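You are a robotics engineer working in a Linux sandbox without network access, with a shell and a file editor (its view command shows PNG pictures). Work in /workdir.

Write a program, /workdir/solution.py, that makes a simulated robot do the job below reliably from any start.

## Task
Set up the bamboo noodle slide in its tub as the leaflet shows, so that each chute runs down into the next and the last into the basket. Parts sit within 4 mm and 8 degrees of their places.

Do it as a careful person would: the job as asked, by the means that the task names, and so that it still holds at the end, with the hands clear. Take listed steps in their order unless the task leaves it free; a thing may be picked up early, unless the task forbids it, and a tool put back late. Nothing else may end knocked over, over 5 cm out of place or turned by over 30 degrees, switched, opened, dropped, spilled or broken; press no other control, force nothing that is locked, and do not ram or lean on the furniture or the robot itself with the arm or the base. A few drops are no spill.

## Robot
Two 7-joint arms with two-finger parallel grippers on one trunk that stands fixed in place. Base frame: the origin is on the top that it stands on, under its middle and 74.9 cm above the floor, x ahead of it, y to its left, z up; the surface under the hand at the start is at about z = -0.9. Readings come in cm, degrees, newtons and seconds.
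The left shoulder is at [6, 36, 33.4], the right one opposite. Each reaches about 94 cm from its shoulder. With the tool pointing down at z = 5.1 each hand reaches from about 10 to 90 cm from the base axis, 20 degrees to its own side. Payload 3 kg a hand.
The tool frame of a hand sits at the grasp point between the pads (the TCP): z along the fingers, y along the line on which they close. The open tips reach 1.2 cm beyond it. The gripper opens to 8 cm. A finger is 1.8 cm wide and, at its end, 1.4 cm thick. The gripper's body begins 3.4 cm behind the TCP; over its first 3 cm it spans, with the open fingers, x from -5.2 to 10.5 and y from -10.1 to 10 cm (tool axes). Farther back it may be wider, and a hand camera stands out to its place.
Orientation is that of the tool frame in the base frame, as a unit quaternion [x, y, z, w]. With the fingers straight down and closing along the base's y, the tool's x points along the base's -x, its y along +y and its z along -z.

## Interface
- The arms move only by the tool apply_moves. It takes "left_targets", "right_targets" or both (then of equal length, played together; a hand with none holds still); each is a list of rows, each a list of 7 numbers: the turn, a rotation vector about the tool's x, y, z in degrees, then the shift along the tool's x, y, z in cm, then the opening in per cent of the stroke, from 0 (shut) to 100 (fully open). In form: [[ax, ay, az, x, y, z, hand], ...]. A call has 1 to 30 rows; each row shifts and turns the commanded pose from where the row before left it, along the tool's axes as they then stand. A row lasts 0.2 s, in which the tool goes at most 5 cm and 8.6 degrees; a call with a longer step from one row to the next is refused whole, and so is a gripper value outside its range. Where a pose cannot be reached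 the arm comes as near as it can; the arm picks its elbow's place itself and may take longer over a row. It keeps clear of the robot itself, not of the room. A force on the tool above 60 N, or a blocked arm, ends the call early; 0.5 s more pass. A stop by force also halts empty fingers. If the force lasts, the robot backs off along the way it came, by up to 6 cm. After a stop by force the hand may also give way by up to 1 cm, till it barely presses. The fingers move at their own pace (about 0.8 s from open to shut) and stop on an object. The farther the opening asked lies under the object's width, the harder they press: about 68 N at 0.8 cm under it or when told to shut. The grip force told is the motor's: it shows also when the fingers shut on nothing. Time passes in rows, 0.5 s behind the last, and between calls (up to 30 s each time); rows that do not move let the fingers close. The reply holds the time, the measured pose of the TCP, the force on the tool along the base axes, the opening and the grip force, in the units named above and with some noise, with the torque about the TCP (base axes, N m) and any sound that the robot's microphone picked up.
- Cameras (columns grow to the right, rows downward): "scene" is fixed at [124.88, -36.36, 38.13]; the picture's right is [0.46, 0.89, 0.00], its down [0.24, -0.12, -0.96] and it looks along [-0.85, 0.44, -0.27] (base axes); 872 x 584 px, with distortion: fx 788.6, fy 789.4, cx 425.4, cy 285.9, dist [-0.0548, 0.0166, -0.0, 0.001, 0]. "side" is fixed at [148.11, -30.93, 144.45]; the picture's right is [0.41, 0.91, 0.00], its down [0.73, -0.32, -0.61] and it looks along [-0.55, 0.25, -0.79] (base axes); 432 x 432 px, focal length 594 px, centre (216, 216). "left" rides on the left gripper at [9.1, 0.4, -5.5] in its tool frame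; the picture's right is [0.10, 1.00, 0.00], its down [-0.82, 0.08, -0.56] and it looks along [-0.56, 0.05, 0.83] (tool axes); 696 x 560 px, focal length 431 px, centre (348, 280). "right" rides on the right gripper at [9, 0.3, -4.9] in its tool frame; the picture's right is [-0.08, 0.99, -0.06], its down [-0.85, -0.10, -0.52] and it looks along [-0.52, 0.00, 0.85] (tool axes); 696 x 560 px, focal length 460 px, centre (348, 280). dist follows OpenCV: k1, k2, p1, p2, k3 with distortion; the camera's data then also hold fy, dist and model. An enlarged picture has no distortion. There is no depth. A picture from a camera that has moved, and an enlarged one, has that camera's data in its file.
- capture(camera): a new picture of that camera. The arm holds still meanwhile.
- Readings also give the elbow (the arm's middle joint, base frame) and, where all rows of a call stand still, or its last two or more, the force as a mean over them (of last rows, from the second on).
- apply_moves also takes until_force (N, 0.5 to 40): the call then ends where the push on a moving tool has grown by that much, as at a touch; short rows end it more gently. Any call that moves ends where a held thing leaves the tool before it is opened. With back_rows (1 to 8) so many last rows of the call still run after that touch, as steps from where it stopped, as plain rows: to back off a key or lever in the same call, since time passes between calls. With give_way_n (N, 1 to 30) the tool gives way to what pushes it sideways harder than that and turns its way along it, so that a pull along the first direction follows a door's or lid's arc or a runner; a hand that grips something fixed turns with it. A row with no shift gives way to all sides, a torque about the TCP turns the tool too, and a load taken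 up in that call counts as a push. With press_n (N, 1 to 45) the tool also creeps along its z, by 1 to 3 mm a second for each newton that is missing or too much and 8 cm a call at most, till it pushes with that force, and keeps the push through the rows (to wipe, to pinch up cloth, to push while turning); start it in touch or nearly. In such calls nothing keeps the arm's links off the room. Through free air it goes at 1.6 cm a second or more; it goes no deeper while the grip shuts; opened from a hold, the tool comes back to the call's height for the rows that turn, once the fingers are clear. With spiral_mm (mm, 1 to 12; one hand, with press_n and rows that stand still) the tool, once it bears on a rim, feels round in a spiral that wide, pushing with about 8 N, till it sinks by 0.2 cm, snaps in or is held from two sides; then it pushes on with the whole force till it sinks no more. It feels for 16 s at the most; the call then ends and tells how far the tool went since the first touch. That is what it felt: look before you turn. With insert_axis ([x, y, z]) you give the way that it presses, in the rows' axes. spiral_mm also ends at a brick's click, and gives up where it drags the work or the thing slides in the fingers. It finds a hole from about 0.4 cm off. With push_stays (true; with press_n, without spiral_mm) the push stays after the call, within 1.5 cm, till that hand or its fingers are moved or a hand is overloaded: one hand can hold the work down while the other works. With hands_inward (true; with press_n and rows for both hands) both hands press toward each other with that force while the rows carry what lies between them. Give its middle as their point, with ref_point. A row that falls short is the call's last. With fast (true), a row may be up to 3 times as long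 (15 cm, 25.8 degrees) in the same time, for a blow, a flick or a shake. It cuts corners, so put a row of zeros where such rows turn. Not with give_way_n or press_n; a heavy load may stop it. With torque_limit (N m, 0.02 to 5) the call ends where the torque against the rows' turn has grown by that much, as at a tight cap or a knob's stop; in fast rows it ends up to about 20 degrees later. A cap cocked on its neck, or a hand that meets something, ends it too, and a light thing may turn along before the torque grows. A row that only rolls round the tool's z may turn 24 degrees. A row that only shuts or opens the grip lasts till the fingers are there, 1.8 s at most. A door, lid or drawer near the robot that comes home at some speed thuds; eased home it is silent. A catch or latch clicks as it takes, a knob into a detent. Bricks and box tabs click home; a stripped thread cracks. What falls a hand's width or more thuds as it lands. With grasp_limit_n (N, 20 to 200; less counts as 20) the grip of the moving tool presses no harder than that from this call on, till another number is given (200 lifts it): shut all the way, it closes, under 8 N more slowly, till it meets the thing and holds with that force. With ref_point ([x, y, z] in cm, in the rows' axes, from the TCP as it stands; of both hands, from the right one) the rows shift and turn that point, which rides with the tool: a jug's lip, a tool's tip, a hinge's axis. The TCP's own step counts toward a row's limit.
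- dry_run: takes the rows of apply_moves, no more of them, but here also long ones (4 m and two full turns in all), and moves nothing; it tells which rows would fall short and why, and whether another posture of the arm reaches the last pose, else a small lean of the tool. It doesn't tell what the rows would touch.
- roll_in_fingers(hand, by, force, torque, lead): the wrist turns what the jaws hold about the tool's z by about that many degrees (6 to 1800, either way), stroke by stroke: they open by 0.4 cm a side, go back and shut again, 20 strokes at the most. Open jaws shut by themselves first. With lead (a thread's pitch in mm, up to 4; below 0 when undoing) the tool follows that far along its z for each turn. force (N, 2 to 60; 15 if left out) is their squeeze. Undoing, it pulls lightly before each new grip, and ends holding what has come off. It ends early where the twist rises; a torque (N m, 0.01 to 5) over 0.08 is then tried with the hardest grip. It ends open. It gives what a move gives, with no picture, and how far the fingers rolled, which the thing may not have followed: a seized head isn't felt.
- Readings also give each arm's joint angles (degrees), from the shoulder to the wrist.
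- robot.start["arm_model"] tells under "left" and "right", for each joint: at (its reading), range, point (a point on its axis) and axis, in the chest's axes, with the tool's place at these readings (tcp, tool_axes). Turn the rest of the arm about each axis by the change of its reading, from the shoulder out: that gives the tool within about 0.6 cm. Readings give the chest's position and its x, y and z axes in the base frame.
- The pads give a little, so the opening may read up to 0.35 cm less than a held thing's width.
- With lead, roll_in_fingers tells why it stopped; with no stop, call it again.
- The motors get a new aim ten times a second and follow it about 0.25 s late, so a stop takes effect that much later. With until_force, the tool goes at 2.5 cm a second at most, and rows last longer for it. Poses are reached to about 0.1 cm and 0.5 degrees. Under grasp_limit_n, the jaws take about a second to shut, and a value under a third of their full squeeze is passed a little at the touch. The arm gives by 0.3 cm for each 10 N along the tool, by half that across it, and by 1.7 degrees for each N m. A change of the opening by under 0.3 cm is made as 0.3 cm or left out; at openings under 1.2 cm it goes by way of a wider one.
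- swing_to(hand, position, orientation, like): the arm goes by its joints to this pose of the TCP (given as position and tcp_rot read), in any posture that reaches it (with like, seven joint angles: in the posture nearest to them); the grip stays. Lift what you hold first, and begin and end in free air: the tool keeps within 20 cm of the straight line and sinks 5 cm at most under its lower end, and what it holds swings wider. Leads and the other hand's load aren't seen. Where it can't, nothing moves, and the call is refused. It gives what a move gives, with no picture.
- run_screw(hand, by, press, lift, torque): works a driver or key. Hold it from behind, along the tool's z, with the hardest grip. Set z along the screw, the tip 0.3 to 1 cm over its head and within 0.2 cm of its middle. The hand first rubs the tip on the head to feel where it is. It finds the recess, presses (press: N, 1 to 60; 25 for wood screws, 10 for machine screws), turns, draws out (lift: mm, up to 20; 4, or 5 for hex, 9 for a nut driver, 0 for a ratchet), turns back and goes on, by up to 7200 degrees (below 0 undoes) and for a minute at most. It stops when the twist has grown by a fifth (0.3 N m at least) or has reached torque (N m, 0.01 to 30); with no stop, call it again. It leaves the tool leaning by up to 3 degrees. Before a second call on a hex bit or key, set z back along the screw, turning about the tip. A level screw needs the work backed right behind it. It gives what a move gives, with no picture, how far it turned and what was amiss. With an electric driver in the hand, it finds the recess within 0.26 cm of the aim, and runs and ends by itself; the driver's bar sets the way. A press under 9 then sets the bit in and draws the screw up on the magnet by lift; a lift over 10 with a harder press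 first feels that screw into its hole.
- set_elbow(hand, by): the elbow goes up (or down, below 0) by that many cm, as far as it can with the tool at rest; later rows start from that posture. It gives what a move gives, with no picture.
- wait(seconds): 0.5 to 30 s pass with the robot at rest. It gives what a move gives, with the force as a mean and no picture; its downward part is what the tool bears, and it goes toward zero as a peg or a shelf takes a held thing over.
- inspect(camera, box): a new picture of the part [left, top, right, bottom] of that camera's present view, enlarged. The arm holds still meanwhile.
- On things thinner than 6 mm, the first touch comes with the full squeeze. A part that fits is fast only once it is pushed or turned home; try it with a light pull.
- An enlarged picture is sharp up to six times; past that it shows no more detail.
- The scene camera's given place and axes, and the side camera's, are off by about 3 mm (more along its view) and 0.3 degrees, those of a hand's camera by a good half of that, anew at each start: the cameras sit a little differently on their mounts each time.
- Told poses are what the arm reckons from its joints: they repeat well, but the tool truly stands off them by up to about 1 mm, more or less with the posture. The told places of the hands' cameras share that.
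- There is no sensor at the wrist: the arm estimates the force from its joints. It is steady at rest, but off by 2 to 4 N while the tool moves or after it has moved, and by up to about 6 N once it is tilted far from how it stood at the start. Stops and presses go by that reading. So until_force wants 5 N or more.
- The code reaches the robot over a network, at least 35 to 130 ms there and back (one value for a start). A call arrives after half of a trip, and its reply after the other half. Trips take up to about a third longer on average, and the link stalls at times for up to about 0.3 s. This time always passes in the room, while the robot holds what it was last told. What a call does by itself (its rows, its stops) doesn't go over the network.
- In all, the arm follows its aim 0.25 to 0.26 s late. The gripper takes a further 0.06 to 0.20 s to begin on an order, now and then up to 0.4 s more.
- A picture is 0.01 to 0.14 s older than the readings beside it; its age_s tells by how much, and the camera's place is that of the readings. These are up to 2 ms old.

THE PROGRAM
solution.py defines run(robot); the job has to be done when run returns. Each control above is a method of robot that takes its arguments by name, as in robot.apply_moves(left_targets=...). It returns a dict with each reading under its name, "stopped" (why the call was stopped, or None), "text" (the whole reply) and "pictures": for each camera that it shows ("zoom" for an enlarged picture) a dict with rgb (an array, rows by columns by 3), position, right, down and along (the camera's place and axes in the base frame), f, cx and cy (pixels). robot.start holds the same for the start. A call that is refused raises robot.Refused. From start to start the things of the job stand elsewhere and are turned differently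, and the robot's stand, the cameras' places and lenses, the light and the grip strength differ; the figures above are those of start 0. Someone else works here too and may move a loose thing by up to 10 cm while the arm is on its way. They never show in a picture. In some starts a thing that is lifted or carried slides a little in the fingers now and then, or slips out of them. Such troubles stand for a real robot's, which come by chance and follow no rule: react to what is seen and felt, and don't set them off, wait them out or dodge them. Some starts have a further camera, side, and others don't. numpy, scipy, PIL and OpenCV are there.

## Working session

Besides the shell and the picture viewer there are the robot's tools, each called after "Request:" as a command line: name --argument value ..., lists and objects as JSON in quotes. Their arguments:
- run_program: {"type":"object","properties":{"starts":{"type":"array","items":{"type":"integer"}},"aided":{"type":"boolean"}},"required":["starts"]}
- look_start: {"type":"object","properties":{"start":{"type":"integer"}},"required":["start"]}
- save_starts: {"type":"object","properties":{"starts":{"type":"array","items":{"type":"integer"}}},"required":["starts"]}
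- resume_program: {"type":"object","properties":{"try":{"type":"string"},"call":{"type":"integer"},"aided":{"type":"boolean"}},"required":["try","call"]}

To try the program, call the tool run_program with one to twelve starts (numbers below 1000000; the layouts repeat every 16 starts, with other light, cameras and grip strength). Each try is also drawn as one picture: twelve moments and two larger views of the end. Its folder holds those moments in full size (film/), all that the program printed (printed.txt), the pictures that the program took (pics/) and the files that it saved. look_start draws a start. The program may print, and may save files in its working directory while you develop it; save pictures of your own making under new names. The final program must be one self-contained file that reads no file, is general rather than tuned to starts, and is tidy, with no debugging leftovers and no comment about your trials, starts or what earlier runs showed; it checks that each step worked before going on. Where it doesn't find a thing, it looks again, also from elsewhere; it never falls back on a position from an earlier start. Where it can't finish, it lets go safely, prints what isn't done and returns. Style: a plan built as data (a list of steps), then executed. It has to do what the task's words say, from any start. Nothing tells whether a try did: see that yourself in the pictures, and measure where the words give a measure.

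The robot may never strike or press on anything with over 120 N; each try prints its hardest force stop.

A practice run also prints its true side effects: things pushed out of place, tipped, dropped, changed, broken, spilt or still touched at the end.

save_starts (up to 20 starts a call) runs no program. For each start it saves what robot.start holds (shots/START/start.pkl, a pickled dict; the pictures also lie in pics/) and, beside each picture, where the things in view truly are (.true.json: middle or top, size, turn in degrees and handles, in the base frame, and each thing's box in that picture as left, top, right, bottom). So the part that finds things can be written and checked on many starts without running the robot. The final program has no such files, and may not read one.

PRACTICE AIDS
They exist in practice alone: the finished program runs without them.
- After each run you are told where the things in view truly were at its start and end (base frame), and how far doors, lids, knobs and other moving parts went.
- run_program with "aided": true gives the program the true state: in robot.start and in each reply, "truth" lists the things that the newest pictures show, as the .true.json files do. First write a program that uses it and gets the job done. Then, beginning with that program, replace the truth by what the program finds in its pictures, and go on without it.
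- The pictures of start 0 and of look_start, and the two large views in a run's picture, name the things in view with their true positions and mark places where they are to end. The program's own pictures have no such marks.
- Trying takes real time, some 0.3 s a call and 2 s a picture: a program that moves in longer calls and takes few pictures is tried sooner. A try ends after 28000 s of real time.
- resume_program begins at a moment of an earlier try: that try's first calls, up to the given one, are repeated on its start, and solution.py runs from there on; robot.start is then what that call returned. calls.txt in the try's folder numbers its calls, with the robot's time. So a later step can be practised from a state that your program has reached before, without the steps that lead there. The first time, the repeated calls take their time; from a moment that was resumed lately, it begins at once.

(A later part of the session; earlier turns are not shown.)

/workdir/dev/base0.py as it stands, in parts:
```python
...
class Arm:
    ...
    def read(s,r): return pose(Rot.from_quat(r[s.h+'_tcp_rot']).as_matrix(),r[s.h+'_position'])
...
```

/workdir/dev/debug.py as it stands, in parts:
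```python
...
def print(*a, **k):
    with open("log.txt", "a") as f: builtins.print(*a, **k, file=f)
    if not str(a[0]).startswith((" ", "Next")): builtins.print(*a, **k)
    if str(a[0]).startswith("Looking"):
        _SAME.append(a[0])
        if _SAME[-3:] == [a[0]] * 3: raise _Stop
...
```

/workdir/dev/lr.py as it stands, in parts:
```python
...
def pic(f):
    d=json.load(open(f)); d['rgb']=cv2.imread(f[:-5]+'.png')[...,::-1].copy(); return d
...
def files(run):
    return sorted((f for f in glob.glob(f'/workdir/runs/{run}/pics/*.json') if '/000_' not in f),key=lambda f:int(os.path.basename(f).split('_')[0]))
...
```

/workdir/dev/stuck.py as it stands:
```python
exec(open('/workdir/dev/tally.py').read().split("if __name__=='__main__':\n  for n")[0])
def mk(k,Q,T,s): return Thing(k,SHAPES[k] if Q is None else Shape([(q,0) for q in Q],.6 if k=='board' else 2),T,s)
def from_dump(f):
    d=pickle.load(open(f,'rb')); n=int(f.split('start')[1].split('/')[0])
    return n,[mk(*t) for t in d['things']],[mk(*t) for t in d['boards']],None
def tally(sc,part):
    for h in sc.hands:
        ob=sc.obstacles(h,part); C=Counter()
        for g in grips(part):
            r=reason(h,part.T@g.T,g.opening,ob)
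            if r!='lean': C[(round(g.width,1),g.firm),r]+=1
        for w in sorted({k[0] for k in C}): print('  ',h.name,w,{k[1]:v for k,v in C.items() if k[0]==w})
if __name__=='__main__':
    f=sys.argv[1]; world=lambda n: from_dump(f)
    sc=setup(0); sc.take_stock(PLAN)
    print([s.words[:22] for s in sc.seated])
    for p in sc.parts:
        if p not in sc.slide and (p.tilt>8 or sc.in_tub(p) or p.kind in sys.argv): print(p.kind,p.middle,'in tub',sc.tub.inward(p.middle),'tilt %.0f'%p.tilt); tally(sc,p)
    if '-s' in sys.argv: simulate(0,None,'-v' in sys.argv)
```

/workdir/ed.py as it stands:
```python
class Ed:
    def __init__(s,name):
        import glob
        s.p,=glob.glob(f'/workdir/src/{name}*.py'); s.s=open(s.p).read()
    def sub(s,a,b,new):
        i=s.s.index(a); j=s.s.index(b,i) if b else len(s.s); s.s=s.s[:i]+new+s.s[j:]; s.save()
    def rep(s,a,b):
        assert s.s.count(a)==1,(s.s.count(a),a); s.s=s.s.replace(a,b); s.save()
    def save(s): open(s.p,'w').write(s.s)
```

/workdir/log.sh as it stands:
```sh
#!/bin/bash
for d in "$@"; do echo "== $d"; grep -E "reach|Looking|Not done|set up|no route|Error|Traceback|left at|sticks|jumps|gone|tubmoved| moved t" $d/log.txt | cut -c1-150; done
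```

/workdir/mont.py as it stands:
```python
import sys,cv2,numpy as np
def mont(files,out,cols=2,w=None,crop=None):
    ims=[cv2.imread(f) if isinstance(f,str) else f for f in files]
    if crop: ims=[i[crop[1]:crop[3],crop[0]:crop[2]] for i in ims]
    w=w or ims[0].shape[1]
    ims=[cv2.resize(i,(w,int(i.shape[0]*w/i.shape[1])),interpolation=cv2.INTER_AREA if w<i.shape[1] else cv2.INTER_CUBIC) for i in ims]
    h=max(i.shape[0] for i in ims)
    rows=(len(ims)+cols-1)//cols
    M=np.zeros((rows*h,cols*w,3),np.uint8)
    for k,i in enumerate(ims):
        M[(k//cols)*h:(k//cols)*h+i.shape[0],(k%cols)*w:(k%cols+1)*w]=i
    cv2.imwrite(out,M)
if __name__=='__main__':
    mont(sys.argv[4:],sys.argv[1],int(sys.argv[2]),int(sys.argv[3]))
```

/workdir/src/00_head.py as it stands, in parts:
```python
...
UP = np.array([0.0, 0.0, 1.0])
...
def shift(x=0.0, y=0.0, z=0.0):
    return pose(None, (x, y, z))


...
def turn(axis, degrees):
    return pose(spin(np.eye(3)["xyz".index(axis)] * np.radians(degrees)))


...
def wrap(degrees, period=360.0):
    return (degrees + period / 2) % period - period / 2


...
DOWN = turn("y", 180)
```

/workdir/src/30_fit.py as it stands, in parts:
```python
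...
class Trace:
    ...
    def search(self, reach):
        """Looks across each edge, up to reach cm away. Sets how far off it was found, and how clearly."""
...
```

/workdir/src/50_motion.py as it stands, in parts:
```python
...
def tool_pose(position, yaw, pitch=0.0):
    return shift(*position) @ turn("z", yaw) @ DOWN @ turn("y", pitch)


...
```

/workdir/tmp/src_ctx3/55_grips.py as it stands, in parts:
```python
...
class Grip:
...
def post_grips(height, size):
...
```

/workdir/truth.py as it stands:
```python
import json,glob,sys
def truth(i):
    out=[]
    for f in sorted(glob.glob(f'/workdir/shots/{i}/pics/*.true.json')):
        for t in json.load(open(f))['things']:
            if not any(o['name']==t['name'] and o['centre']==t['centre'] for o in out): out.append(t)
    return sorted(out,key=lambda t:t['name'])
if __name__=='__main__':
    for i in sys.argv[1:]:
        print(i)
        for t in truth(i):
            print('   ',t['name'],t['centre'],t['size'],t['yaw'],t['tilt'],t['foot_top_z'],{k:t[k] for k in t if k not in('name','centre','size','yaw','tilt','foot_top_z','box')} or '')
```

```bash
cd /workdir && cat > tmp/e3.py <<'EOF'
import sys; sys.path.insert(0,'/workdir')
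from ed import Ed
e=Ed('55')
e.sub('def post_grips','def basket_grips','''def post_grips(height, size):
    width, top, length = 3.6 * size, height * size - 1.55, (height + 1.29) * size
    for yaw, spare in itertools.product(range(0, 360, 15), (2.4, 1.0)):
        for pitch in (0, 20, -20, 35, -35, 45, -45, 55, -55):
            yield Grip(tool_pose(UP * top, yaw, pitch) @ shift(z=-0.35), width, width + spare, abs(pitch) / 20 + 1.5 / spare)
        if abs(wrap(yaw, 180)) < 35:    # for a post that lies
            pitches = (70, -70, 90, -90, 110, -110, 130, -130)
            for z, pitch, back in itertools.product(np.arange(top, 1, -2), pitches, (0.2, 0.7)):
                cost = abs(z - height / 2) / 3 + 1.5 / spare + 5 * back - 1
                yield Grip(tool_pose(UP * z, yaw, pitch) @ shift(z=-back), width, width + spare, cost, False)
    for yaw, flip in itertools.product(range(0, 360, 15), (90, -90)) if length < 7.2 else ():    # by its ends
        yield Grip(tool_pose(UP * length / 2, yaw, 90) @ turn("z", flip) @ shift(z=-0.4), length, 8.0, 3.0, False)


''')
e.sub('        for roll in range(90, 271, 10): ','\n\n@functools','''        for roll, back, spare in itertools.product(range(90, 271, 10), (0.75, 1.3), (1.4, 0.8)):    # by the socket
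            T = shift(z=0.25 * size) @ turn("x", roll) @ shift(z=back * np.sin(np.radians(roll)) ** 2)
            yield Grip(T @ turn("z", flip) @ DOWN, 2.8 * size, 2.8 * size + spare, 3 * back + 1.5 / spare, False)
''')
EOF
python3 tmp/e3.py
export OMP_NUM_THREADS=1 OPENBLAS_NUM_THREADS=1
python3 dev/stuck.py runs/011_start40/s018.pkl; python3 dev/stuck.py $(ls runs/011_start45/s0*.pkl | tail -1); ls runs/011_start45/pics/*left.png | tail -6
```

```text
['basket into the ring', 'tall post onto its peg', 'medium post onto its p']
short [52.95  9.82  2.77] in tub [ 7.12 -6.83  2.97] tilt 91
   left (np.float64(3.4), False) {'room': 192, 'floor': 128}
   left (np.float64(3.4), True) {'floor': 62, 'room': 14}
   left (np.float64(6.0), False) {'room': 12, 'floor': 6}
   right (np.float64(3.4), False) {'room': 192, 'floor': 128}
   right (np.float64(3.4), True) {'floor': 62, 'room': 14}
   right (np.float64(6.0), False) {'room': 12, 'floor': 6}
['basket into the ring', 'tall post onto its peg', 'medium post onto its p', 'short post onto its pe', 'chute onto the short p', 'chute onto the medium ']
chute [23.98 47.75  1.53] in tub [36.1   8.24  2.27] tilt 69
   left (0.4, False) {'room': 3, 'floor': 3}
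   left (0.5, False) {'floor': 8}
   left (0.5, True) {'floor': 36}
   left (np.float64(2.8), False) {'room': 10, 'ok': 6, 'floor': 22}
   right (0.4, False) {'room': 3, 'floor': 3}
   right (0.5, False) {'floor': 8}
   right (0.5, True) {'floor': 36}
   right (np.float64(2.8), False) {'room': 10, 'noik': 6, 'floor': 22}
runs/011_start45/pics/351_left.png
runs/011_start45/pics/354_left.png
runs/011_start45/pics/357_left.png
runs/011_start45/pics/360_left.png
runs/011_start45/pics/363_left.png
runs/011_start45/pics/367_left.png
```

```bash
cd /workdir && cat > tmp/e4.py <<'EOF'
import sys; sys.path.insert(0,'/workdir')
from ed import Ed
e=Ed('55')
e.sub('def post_grips','def basket_grips','''def post_grips(height, size):
    width, top, length = 3.6 * size, height * size - 1.55, (height + 1.29) * size
    for yaw, spare in itertools.product(range(0, 360, 15), (2.4, 1.0)):
        for pitch in (0, 20, -20, 35, -35, 45, -45, 55, -55):           # by the top
            T = tool_pose(UP * top, yaw, pitch) @ shift(z=-0.35)
            yield Grip(T, width, width + spare, abs(pitch) / 20 + 1.5 / spare)
        pitches = (70, -70, 90, -90, 110, -110, 130, -130) if abs(wrap(yaw, 180)) < 35 else ()
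        for pitch, back in itertools.product(pitches, (0.2, 0.7)):
            cost = 1.5 / spare + 5 * back - 1
            for z in np.arange(top, 1, -2):                             # from the side, when it lies
                T = tool_pose(UP * z, yaw, pitch) @ shift(z=-back)
                yield Grip(T, width, width + spare, cost + abs(z - height / 2) / 3, False)
            if abs(pitch) == 90 and length + spare < 8:                 # by its ends
                T = tool_pose(UP * length / 2, yaw, pitch) @ shift(z=-back - 0.1) @ turn("z", 90)
                yield Grip(T, length, length + spare, cost + 2, False)


''')
EOF
python3 tmp/e4.py
export OMP_NUM_THREADS=1 OPENBLAS_NUM_THREADS=1
python3 dev/stuck.py runs/011_start40/s018.pkl; for n in 39 44 34 41 42 32; do ./log.sh runs/011_start$n | grep -v "left at" | cut -c1-130; done
```

```text
['basket into the ring', 'tall post onto its peg', 'medium post onto its p']
short [52.95  9.82  2.77] in tub [ 7.12 -6.83  2.97] tilt 91
   left (np.float64(3.4), False) {'room': 192, 'floor': 128}
   left (np.float64(3.4), True) {'floor': 62, 'room': 14}
   left (np.float64(6.0), False) {'room': 19, 'ok': 1}
   right (np.float64(3.4), False) {'room': 192, 'floor': 128}
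   right (np.float64(3.4), True) {'floor': 62, 'room': 14}
   right (np.float64(6.0), False) {'room': 19, 'ok': 1}
== runs/011_start39
   reach right basket [57.6 -9.5  2.3] cost 3.6 grip 38 [-0.1 -4.3  3.4] lean 20 open 2.2 
   reach left tall [45.2 -6.   9.5] cost 3.3 grip 0 [-0.   0.  16.1] lean 0 open 6.1 
   reach left medium [ 41.1 -18.5   6.5] cost 3.3 grip 0 [-0.  0. 10.] lean 0 open 6.1 
   reach right short [ 49.5 -24.2   3.5] cost 4.1 grip 110 [-0. -0.  4.] lean 0 open 6.1 
Looking again: the short post doesn't go down into its place.
   reach left short [ 44.8 -16.7   3.5] cost 3.8 grip 392 [ 0. -0.  4.] lean 0 open 6.1 
   reach left chute [64.7 36.8  3.3] cost 3.7 grip 24 [-1.   0.   4.2] lean 8 open 6.6 
   reach left chute [52.2 41.2  3.3] cost 3.8 grip 24 [-1.   0.   4.2] lean 8 open 6.6 
   reach left chute [40.4 43.2  2.5] cost 4.4 grip 228 [ 2.  -0.   3.8] lean 8 open 6.6 
The slide is set up.
== runs/011_start44
   reach left basket [62.2 -3.1  2.1] cost 3.8 grip 60 [3.6 2.3 3.4] lean 19 open 2.2 
   reach right tall [ 54.4 -11.    9.2] cost 3.0 grip 0 [-0.  -0.  15.8] lean 0 open 6.1 
   reach right medium [42.9 -1.   6.3] cost 3.5 grip 0 [-0.  -0.   9.8] lean 0 open 6.1 
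   reach right short [ 68.1 -12.9   3.3] cost 4.2 grip 46 [-0.  -0.   3.9] lean 0 open 6.1 
   reach left chute [52.2 48.2  3.1] cost 4.8 grip 24 [-1.   0.   4.2] lean 8 open 6.5 
Looking again: stopped in row 11 (left hand): the held thing left the tool; the commanded pose is now the measured one.
   reach left chute [43.8 46.7  3.1] cost 4.5 grip 24 [-1.   0.   4.2] lean 7 open 6.5 
   reach left chute [53.4 38.7  3.4] cost 3.7 grip 238 [ 2.  -0.   3.8] lean 14 open 6.5 
Looking again: the chute doesn't go down into its place.
   reach right chute [ 46.  -10.    3.1] cost 3.9 grip 238 [ 2.  -0.   3.8] lean 8 open 6.5 
   reach left chute [33.8 48.   3.1] cost 6.9 grip 274 [ 1.  -0.   3.9] lean 22 open 6.5 
The slide is set up.
== runs/011_start34
   reach right basket [ 53.6 -19.8   2.7] cost 3.4 grip 46 [ 2.6 -3.3  3.3] lean 20 open 2.2 
      [3 gone t=136 cpu=28] basket 0.13 [ 53.63 -19.85   2.76] yaw 1.6 tilt 0.5
Looking again: the basket is not between the fingers.
   reach right basket [ 48.4 -21.7   2.7] cost 3.4 grip 54 [ 4.1 -0.8  3.3] lean 21 open 2.2 
   reach left tall [ 38.4 -18.4   9.7] cost 3.1 grip 0 [-0.   0.  15.5] lean 0 open 6.0 
   reach left medium [ 36.6 -23.9   6.8] cost 3.3 grip 0 [-0.  -0.   9.6] lean 0 open 6.0 
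   reach right short [ 44.8 -31.    3.9] cost 4.4 grip 92 [-0.  -0.   3.8] lean 1 open 6.0 
Looking again: stopped in row 7 (right hand): the held thing left the tool; the commanded pose is now the measured one.
   reach right short [ 47.  -28.5   3.9] cost 4.1 grip 218 [ 0.  -0.   3.8] lean 0 open 6.0 
   reach left chute [66.  29.9  3.6] cost 4.2 grip 24 [-1.   0.   4.1] lean 8 open 6.4 
   reach left chute [59.6 36.9  3.6] cost 3.2 grip 244 [ 2.  -0.   3.7] lean 8 open 6.4 
Looking again: stopped in row 20 (left hand): the held thing left the tool; the commanded pose is now the measured one.
   reach left chute [37.9 37.7  2.9] cost 7.6 grip 256 [ 2.  -0.   3.7] lean 22 open 6.4 
   reach left chute [61.7 39.3  2.9] cost 10.6 grip 511 [-8.   0.   5.3] lean 53 open 2.0 STOPOVER
   reach left chute [55.8 46.5  3.7] cost 4.6 grip 4 [-2.   0.   4.2] lean 23 open 6.4 
The slide is set up.
== runs/011_start41
   reach right basket [ 54.2 -27.3   2.7] cost 3.2 grip 54 [ 4.4 -0.6  3.5] lean 20 open 2.2 
      [3 gone t=131 cpu=29] basket 0.15 [ 54.2  -27.37   2.67] yaw -2.0 tilt 0.2
Looking again: the basket is not between the fingers.
   reach right basket [ 46.2 -29.6   2.6] cost 3.2 grip 50 [ 3.9 -2.1  3.5] lean 20 open 2.2 
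   sticks at 0.47554368146434456
   sticks at 0.3245833251885637
   reach left tall [ 35.6 -31.3  10.1] cost 3.3 grip 0 [-0.   0.  16.6] lean 0 open 6.3 
   reach left medium [ 38.8 -19.1   7. ] cost 3.2 grip 0 [-0.   0.  10.4] lean 0 open 6.3 
   reach right short [ 41.6 -39.3   3.9] cost 4.8 grip 110 [-0.  -0.   4.2] lean 0 open 6.3 
   reach left chute [66.7 28.8  3.6] cost 4.0 grip 24 [-1.   0.   4.4] lean 8 open 6.7 
   reach left chute [56.6 24.4  3.6] cost 3.9 grip 0 [-2.   0.   4.5] lean 8 open 6.7 
   reach right chute [46.9 29.8  3.6] cost 3.9 grip 0 [-2.   0.   4.5] lean 8 open 6.7 
The slide is set up.
== runs/011_start42
   reach right basket [ 55.7 -27.    2.5] cost 3.2 grip 54 [ 4.  -0.9  3.3] lean 20 open 2.2 
   reach left tall [ 34.2 -29.8   9.4] cost 3.3 grip 0 [-0.   0.  15.2] lean 0 open 6.0 
   reach right medium [ 45.9 -32.1   6.5] cost 3.5 grip 698 [-0.   0.   9.5] lean 0 open 6.0 
   reach right short [ 45.5 -39.7   3.7] cost 4.3 grip 482 [-0.   0.   3.8] lean 2 open 6.0 
   reach left chute [64.6 28.3  3.3] cost 3.9 grip 24 [-1.  0.  4.] lean 8 open 6.3 
      tub jumps [-0.37  0.32 -0.08] 0.6668557960656174 0.5715133165004338
Looking again: its part is not to be seen.
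   reach left chute [57.5 22.4  3.3] cost 3.5 grip 242 [ 2.  -0.   3.6] lean 8 open 6.3 
   reach left chute [46.3 26.8  3.2] cost 3.6 grip 242 [ 2.  -0.   3.6] lean 8 open 6.3 
The slide is set up.
== runs/011_start32
   reach right basket [ 60.  -10.1   1.9] cost 3.8 grip 54 [ 4.  -0.6  3.2] lean 19 open 2.2 
   reach left tall [ 51.8 -17.7   8.7] cost 3.6 grip 0 [-0.  -0.  15.1] lean 0 open 5.9 
   reach right medium [44.2 -8.8  5.9] cost 3.4 grip 0 [-0.  -0.   9.4] lean 0 open 5.9 
   reach right short [ 60.6 -23.4   3.1] cost 4.0 grip 110 [ 0.  -0.   3.7] lean 0 open 5.9 
Looking again: stopped in row 5 (right hand): the held thing left the tool; the commanded pose is now the measured one.
   reach right short [ 56.2 -13.8   3. ] cost 3.9 grip 128 [0.  0.  3.7] lean 0 open 5.9 
   reach right chute [30.1 37.8  2.9] cost 5.4 grip 244 [ 2.  -0.   3.6] lean 7 open 6.3 
   reach left chute [49.2 42.1  2.8] cost 7.0 grip 242 [ 2.  -1.9  3.8] lean 12 open 1.4 
   reach left chute [44.1 37.4  2.9] cost 5.8 grip 252 [ 2.  -0.   3.6] lean 22 open 6.3 
The slide is set up.
```

```bash
cd /workdir && for n in 39 44; do grep -B75 "doesn't go down" runs/011_start$n/log.txt | grep -vE "settle|unmoved" | tail -42 | head -22 | cut -c1-140; echo; done
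```

```text
   touched [0.01 0.04 1.04] [-1.0, 0.9, 3.9]
      [16 close t=320 cpu=51] short 0.99 [58.3  14.1   5.03] yaw 73.7 tilt 0.3 | tub 0.85 [50.74 13.97  1.11] yaw 74.0 tilt 0.0
      in hand moved [-0.01  0.01 -0.04] [-0.2  0.2  0. ]
   at [-0.02  0.03  1.04] deg 0.4
   touched [-0.05  0.02  1.06] [-1.5, 0.6, 3.1]
      [17 close t=326 cpu=52] short 1.00 [58.31 14.06  5.05] yaw 74.3 tilt 0.3 | tub 0.85 [50.74 13.95  1.12] yaw 74.0 tilt 0.0
      in hand moved [ 0.03 -0.02 -0.  ] [ 0.1 -0.1 -0. ]
   at [-0.03  0.03  1.05] deg 0.4
   touched [0.   0.03 1.05] [0.0, -0.1, 2.9]
      [18 close t=331 cpu=53] short 0.98 [58.31 14.07  5.05] yaw 74.3 tilt 0.2 | tub 0.85 [50.74 13.96  1.11] yaw 74.0 tilt 0.0
      in hand moved [-0.02  0.03  0.  ] [-0.   0.1  0. ]
   at [-0.03  0.03  1.06] deg 0.4
   touched [0.02 0.06 1.12] [-1.9, 1.0, 2.1]
      [19 close t=336 cpu=54] short 1.00 [58.37 14.15  5.1 ] yaw 73.7 tilt 0.6 | tub 0.85 [50.74 13.97  1.1 ] yaw 74.0 tilt 0.0
      in hand moved [-0.01 -0.02  0.02] [-0.   0.1  0. ]
   at [0.03 0.06 1.12] deg 0.7
   touched [-0.07 -0.    1.18] [-0.6, 2.1, 2.6]
      [20 close t=344 cpu=55] short 1.01 [58.25 14.04  5.16] yaw 78.7 tilt 0.3 | tub 0.85 [50.73 13.97  1.12] yaw 74.0 tilt 0.0
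      in hand moved [-0.    0.01 -0.  ] [ 0.1  0.  -0. ]
   at [-0.06 -0.    1.16] deg 4.8
   touched [0.03 0.04 1.03] [-3.1, 0.4, 3.1]
      [21 close t=353 cpu=56] short 0.97 [58.4  14.07  5.05] yaw 69.1 tilt 0.7 | tub 0.85 [50.73 13.97  1.11] yaw 73.9 tilt 0.0

   touched [ 0.03 -0.03  1.57] [-0.4, 0.1, 1.4]
      [27 close t=536 cpu=110] chute 0.70 [41.54 25.17 16.13] yaw 9.3 tilt 0.3 | tub 0.78 [44.92 17.98  0.97] yaw 98.9 tilt 0.0
      in hand moved [ 0.01 -0.01 -0.  ] [-0.  -0.  -0.1]
   at [ 0.04 -0.01  1.57] deg 0.5
   touched [-0.   -0.03  1.55] [-0.3, 0.9, 1.0]
      [28 close t=542 cpu=112] chute 0.69 [41.43 25.12 16.13] yaw 8.8 tilt 0.3 | tub 0.78 [44.89 17.97  0.97] yaw 98.9 tilt 0.0
      in hand moved [-0.04  0.01 -0.  ] [ 0.  -0.2  0. ]
   at [-0.02 -0.03  1.57] deg 0.3
   touched [0.07 0.01 1.58] [0.1, 1.1, 1.0]
      [29 close t=548 cpu=113] chute 0.70 [41.53 25.16 16.11] yaw 9.2 tilt 0.2 | tub 0.78 [44.9  17.97  0.96] yaw 98.9 tilt 0.0
      in hand moved [-0.    0.02  0.02] [-0.  -0.1 -0.1]
   at [ 0.06 -0.01  1.57] deg 0.3
   touched [0.27 0.05 1.54] [-0.3, 0.1, 2.7]
      [30 close t=554 cpu=115] chute 0.71 [41.76 25.25 16.1 ] yaw 9.1 tilt 0.3 | tub 0.78 [44.9  17.97  0.95] yaw 98.9 tilt 0.0
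      in hand moved [ 0.02 -0.02 -0.01] [ 0.  -0.1  0.1]
   at [0.28 0.07 1.56] deg 0.4
   touched [-0.21  0.16  1.56] [-0.3, 0.5, 0.7]
      [31 close t=560 cpu=116] chute 0.70 [41.27 25.33 16.12] yaw 13.7 tilt 0.2 | tub 0.78 [44.92 17.99  0.96] yaw 98.9 tilt 0.0
      in hand moved [ 0.03  0.01 -0.02] [ 0.  -0.1 -0. ]
   at [-0.21  0.14  1.57] deg 4.8
   touched [ 0.05 -0.22  1.58] [-0.2, -0.4, 1.2]
      [32 close t=566 cpu=118] chute 0.72 [41.49 24.97 16.13] yaw 3.7 tilt 0.2 | tub 0.78 [44.9  17.97  0.97] yaw 98.9 tilt 0.0
```

```bash
cd /workdir && grep -A14 "reach right short" runs/011_start39/log.txt | grep -vE "settle|unmoved" | cut -c1-140; grep -E "^ +short" runs/011_start39/log.txt;  grep -A22 "reach left chute \[53.4" runs/011_start44/log.txt | grep -vE "settle|unmoved" | cut -c1-140; python3 mont.py tmp/m.jpg 1 1400 runs/011_start39/d017_close.jpg runs/011_start44/d028_close.jpg
```

```text
   reach right short [ 49.5 -24.2   3.5] cost 4.1 grip 110 [-0. -0.  4.] lean 0 open 6.1 
      [14 close t=296 cpu=48] short 0.87 [ 49.52 -24.14   3.51] yaw 12.1 tilt 0.5 | tub 0.85 [50.82 13.96  1.07] yaw 73.9 tilt 0.0
   gripped 3.7 3.74 score 0.68 miss [-0.01 -0.02  0.01]
   carry strain 2.4 rows 24 top 15
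      [15 close t=315 cpu=50] short 1.01 [58.33 14.1   6.21] yaw 73.7 tilt 0.3 | tub 0.85 [50.73 13.97  1.08] yaw 73.9 tilt 0.0
      in hand moved [-0.07  0.04  0.01] [0.1 0.2 0. ]
   at [0.02 0.04 2.25] deg 0.4
   touched [0.01 0.04 1.04] [-1.0, 0.9, 3.9]
         short 0.66 [ 49.51 -24.2    3.49] yaw 15.3 tilt 0.2
         short 0.69 [ 44.8  -16.71   3.54] yaw 94.6 tilt 0.3
   reach left chute [53.4 38.7  3.4] cost 3.7 grip 238 [ 2.  -0.   3.8] lean 14 open 6.5 
      [25 close t=512 cpu=107] chute 0.84 [53.37 38.78  3.38] yaw 98.7 tilt 6.4 | tub 0.78 [44.9  18.01  0.96] yaw 98.9 tilt 0.0
   gripped 4.5 4.49 score 0.73 miss [-0.02 -0.03 -0.04]
   carry strain 2.0 rows 26 top 21
      [26 close t=530 cpu=109] chute 0.71 [41.51 25.15 16.66] yaw 9.7 tilt 0.4 | tub 0.78 [44.92 17.99  0.97] yaw 98.9 tilt 0.0
      in hand moved [-0.05 -0.    0.12] [-0.2 -0.2 -0.3]
   at [ 0.   -0.04  2.1 ] deg 0.8
   touched [ 0.03 -0.03  1.57] [-0.4, 0.1, 1.4]
      [27 close t=536 cpu=110] chute 0.70 [41.54 25.17 16.13] yaw 9.3 tilt 0.3 | tub 0.78 [44.92 17.98  0.97] yaw 98.9 tilt 0.0
      in hand moved [ 0.01 -0.01 -0.  ] [-0.  -0.  -0.1]
   at [ 0.04 -0.01  1.57] deg 0.5
   touched [-0.   -0.03  1.55] [-0.3, 0.9, 1.0]
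      [28 close t=542 cpu=112] chute 0.69 [41.43 25.12 16.13] yaw 8.8 tilt 0.3 | tub 0.78 [44.89 17.97  0.97] yaw 98.9 tilt 0.0
```

View /workdir/tmp/m.jpg

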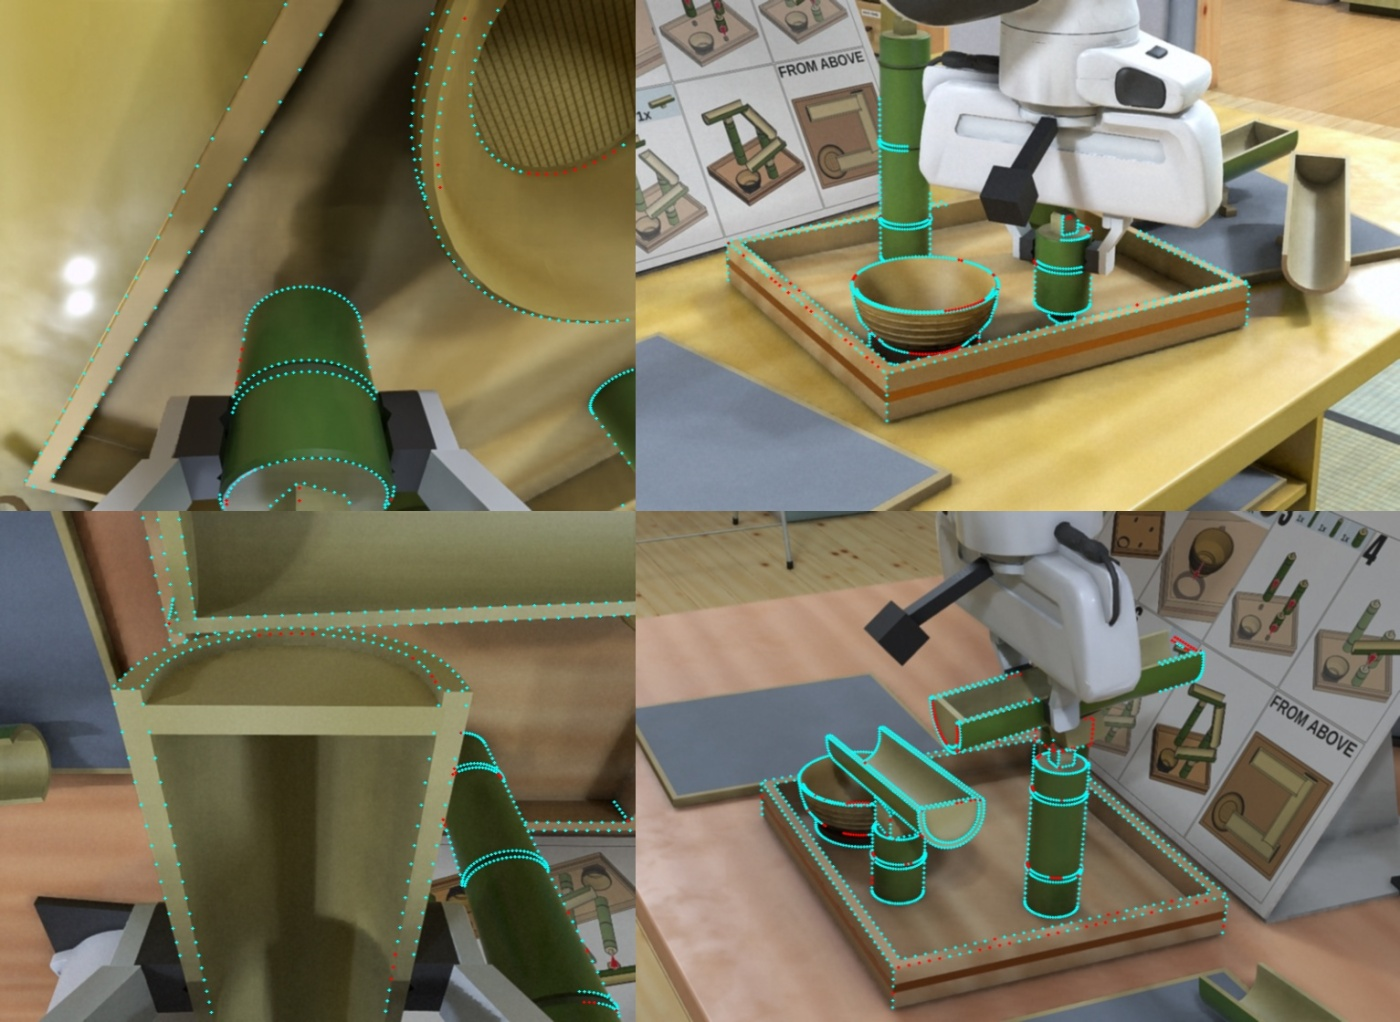

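```bash
cd /workdir && python3 truth.py 39 | grep -E "short|tub"; grep -A22 "reach left short" runs/011_start39/log.txt | grep -vE "settle|unmoved" | head -12| cut -c1-140; python3 - <<'EOF'
exec(open('/workdir/dev/lr.py').read())
F=[f for f in files('011_start39') if 'right' in f]
sel=[f for f in F if pic(f)['position'][2]<20]
print([(os.path.basename(f),pic(f)['position']) for f in sel])
EOF
```

```text
    noodle tub [50.8, 14.0, 1.1] [28.1, 25.0, 3.3] 74.0 0 [-0.6, 2.7] 
    short bamboo post [49.5, -24.1, 3.5] [3.7, 3.7, 6.6] -165.0 0 [0.2, 6.8] 
   reach left short [ 44.8 -16.7   3.5] cost 3.8 grip 392 [ 0. -0.  4.] lean 0 open 6.1 
      [27 close t=534 cpu=92] short 0.90 [ 44.8  -16.65   3.49] yaw 94.4 tilt 0.2 | tub 0.85 [50.81 13.95  1.04] yaw 73.9 tilt 0.0
   gripped 3.7 3.74 score 0.92 miss [-0.    0.04 -0.01]
   carry strain 2.1 rows 26 top 21
      [28 close t=551 cpu=95] short 1.04 [58.22 14.07  6.05] yaw 163.8 tilt 0.4 | tub 0.85 [50.78 13.93  1.03] yaw 73.9 tilt 0.0
      in hand moved [ 0.01 -0.04  0.01] [0.2 0.1 0. ]
   at [-0.18  0.07  2.14] deg 0.4
   touched [0.04 0.03 0.02] [0.6, -0.4, 0.8]
      [29 close t=559 cpu=96] short 0.92 [58.39 14.03  3.94] yaw 163.8 tilt 0.1 | tub 0.85 [50.84 13.98  1.03] yaw 73.9 tilt 0.0
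      in hand moved [-0.01 -0.03 -0.01] [0.1 0.1 0. ]
   at [-0.05 -0.03  0.04] deg 0.2
      [30 close t=564 cpu=97] short 0.92 [58.39 14.06  3.95] yaw 164.7 tilt 0.1 | tub 0.85 [50.77 13.99  1.06] yaw 73.9 tilt 0.0
[('068_right.json', [48.75, -18.34, 14.95]), ('077_right.json', [48.84, -15.99, 8.39]), ('087_right.json', [53.29, 15.39, 11.15]), ('093_right.json', [53.89, 15.26, 9.12]), ('098_right.json', [52.33, 16.13, 15.94]), ('181_right.json', [43.79, -30.56, 16.59]), ('189_right.json', [43.69, -30.55, 9.62]), ('196_right.json', [61.23, 5.8, 12.21]), ('201_right.json', [61.21, 5.8, 11.05]), ('206_right.json', [61.33, 5.75, 10.98]), ('211_right.json', [61.33, 5.76, 10.98]), ('217_right.json', [61.31, 5.89, 11.14]), ('224_right.json', [61.88, 5.96, 11.1]), ('232_right.json', [60.71, 5.53, 10.95]), ('238_right.json', [61.17, 5.82, 11.07]), ('243_right.json', [61.91, 5.97, 11.06]), ('250_right.json', [60.74, 5.65, 11.06]), ('258_right.json', [61.18, 5.71, 10.98])]
```

```bash
cd /workdir && python3 - <<'EOF'
import re,glob
from truth import truth
for d in sorted(glob.glob('runs/011_start*')):
    n=int(d.split('start')[1]); L=open(d+'/log.txt').read(); out=[]
    for k in('tall','medium','short'):
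        t=[x for x in truth(n) if k in x['name']]
        if not t: continue
        w=lambda a:(float(a)-t[0]['yaw']+45)%90-45
        a=re.search(r'\n +%s \S+ \[.*?\] yaw (\S+)'%k,L)[1]; b=re.search(r'close .*?\] %s \S+ \[.*?\] yaw (\S+)'%k,L)[1]
        out.append('%s %5.1f %5.1f'%(k[0],w(a),w(b)))
    print(n,' | '.join(out), 'touch>0.3:',len([1 for m in re.findall(r'touched \[(.*?)\]',L) if float(m.split()[2])>.3]))
EOF
```

```text
32 t  -2.1  -2.1 | m   0.4   0.0 | s   0.5   0.0 touch>0.3: 0
33 t  11.4   0.2 | m  -2.2  -0.2 | s  -0.1   1.0 touch>0.3: 0
34 t   1.2  -0.8 | m   0.1  -0.5 | s  -0.7   0.0 touch>0.3: 0
36 t   0.4   0.6 | m   1.6  -0.5 | s   1.2  -0.1 touch>0.3: 0
37 t  -1.1  -0.7 | m  -2.5  -1.0 | s   2.1  -0.6 touch>0.3: 0
38 t  -3.8  -0.7 | m   2.5  -0.9 | s  -3.7   2.2 touch>0.3: 0
39 t   0.1   0.0 | m   1.1   0.1 | s   0.3  -2.9 touch>0.3: 12
40 t   0.7  -1.4 | m  -2.0  -0.9 | s   0.9  -0.3 touch>0.3: 10
41 t  -3.4   1.1 | m   0.6   0.1 | s   1.7   0.7 touch>0.3: 1
42 t   0.5   0.1 | m   1.7  -0.1 | s  -3.4   0.1 touch>0.3: 0
44 t   0.2   1.8 | m  -3.7  -1.0 | s   3.6  -0.7 touch>0.3: 11
45 t  -2.2  -0.1 | m  -0.3   6.0 | s  -0.7   0.3 touch>0.3: 5
```

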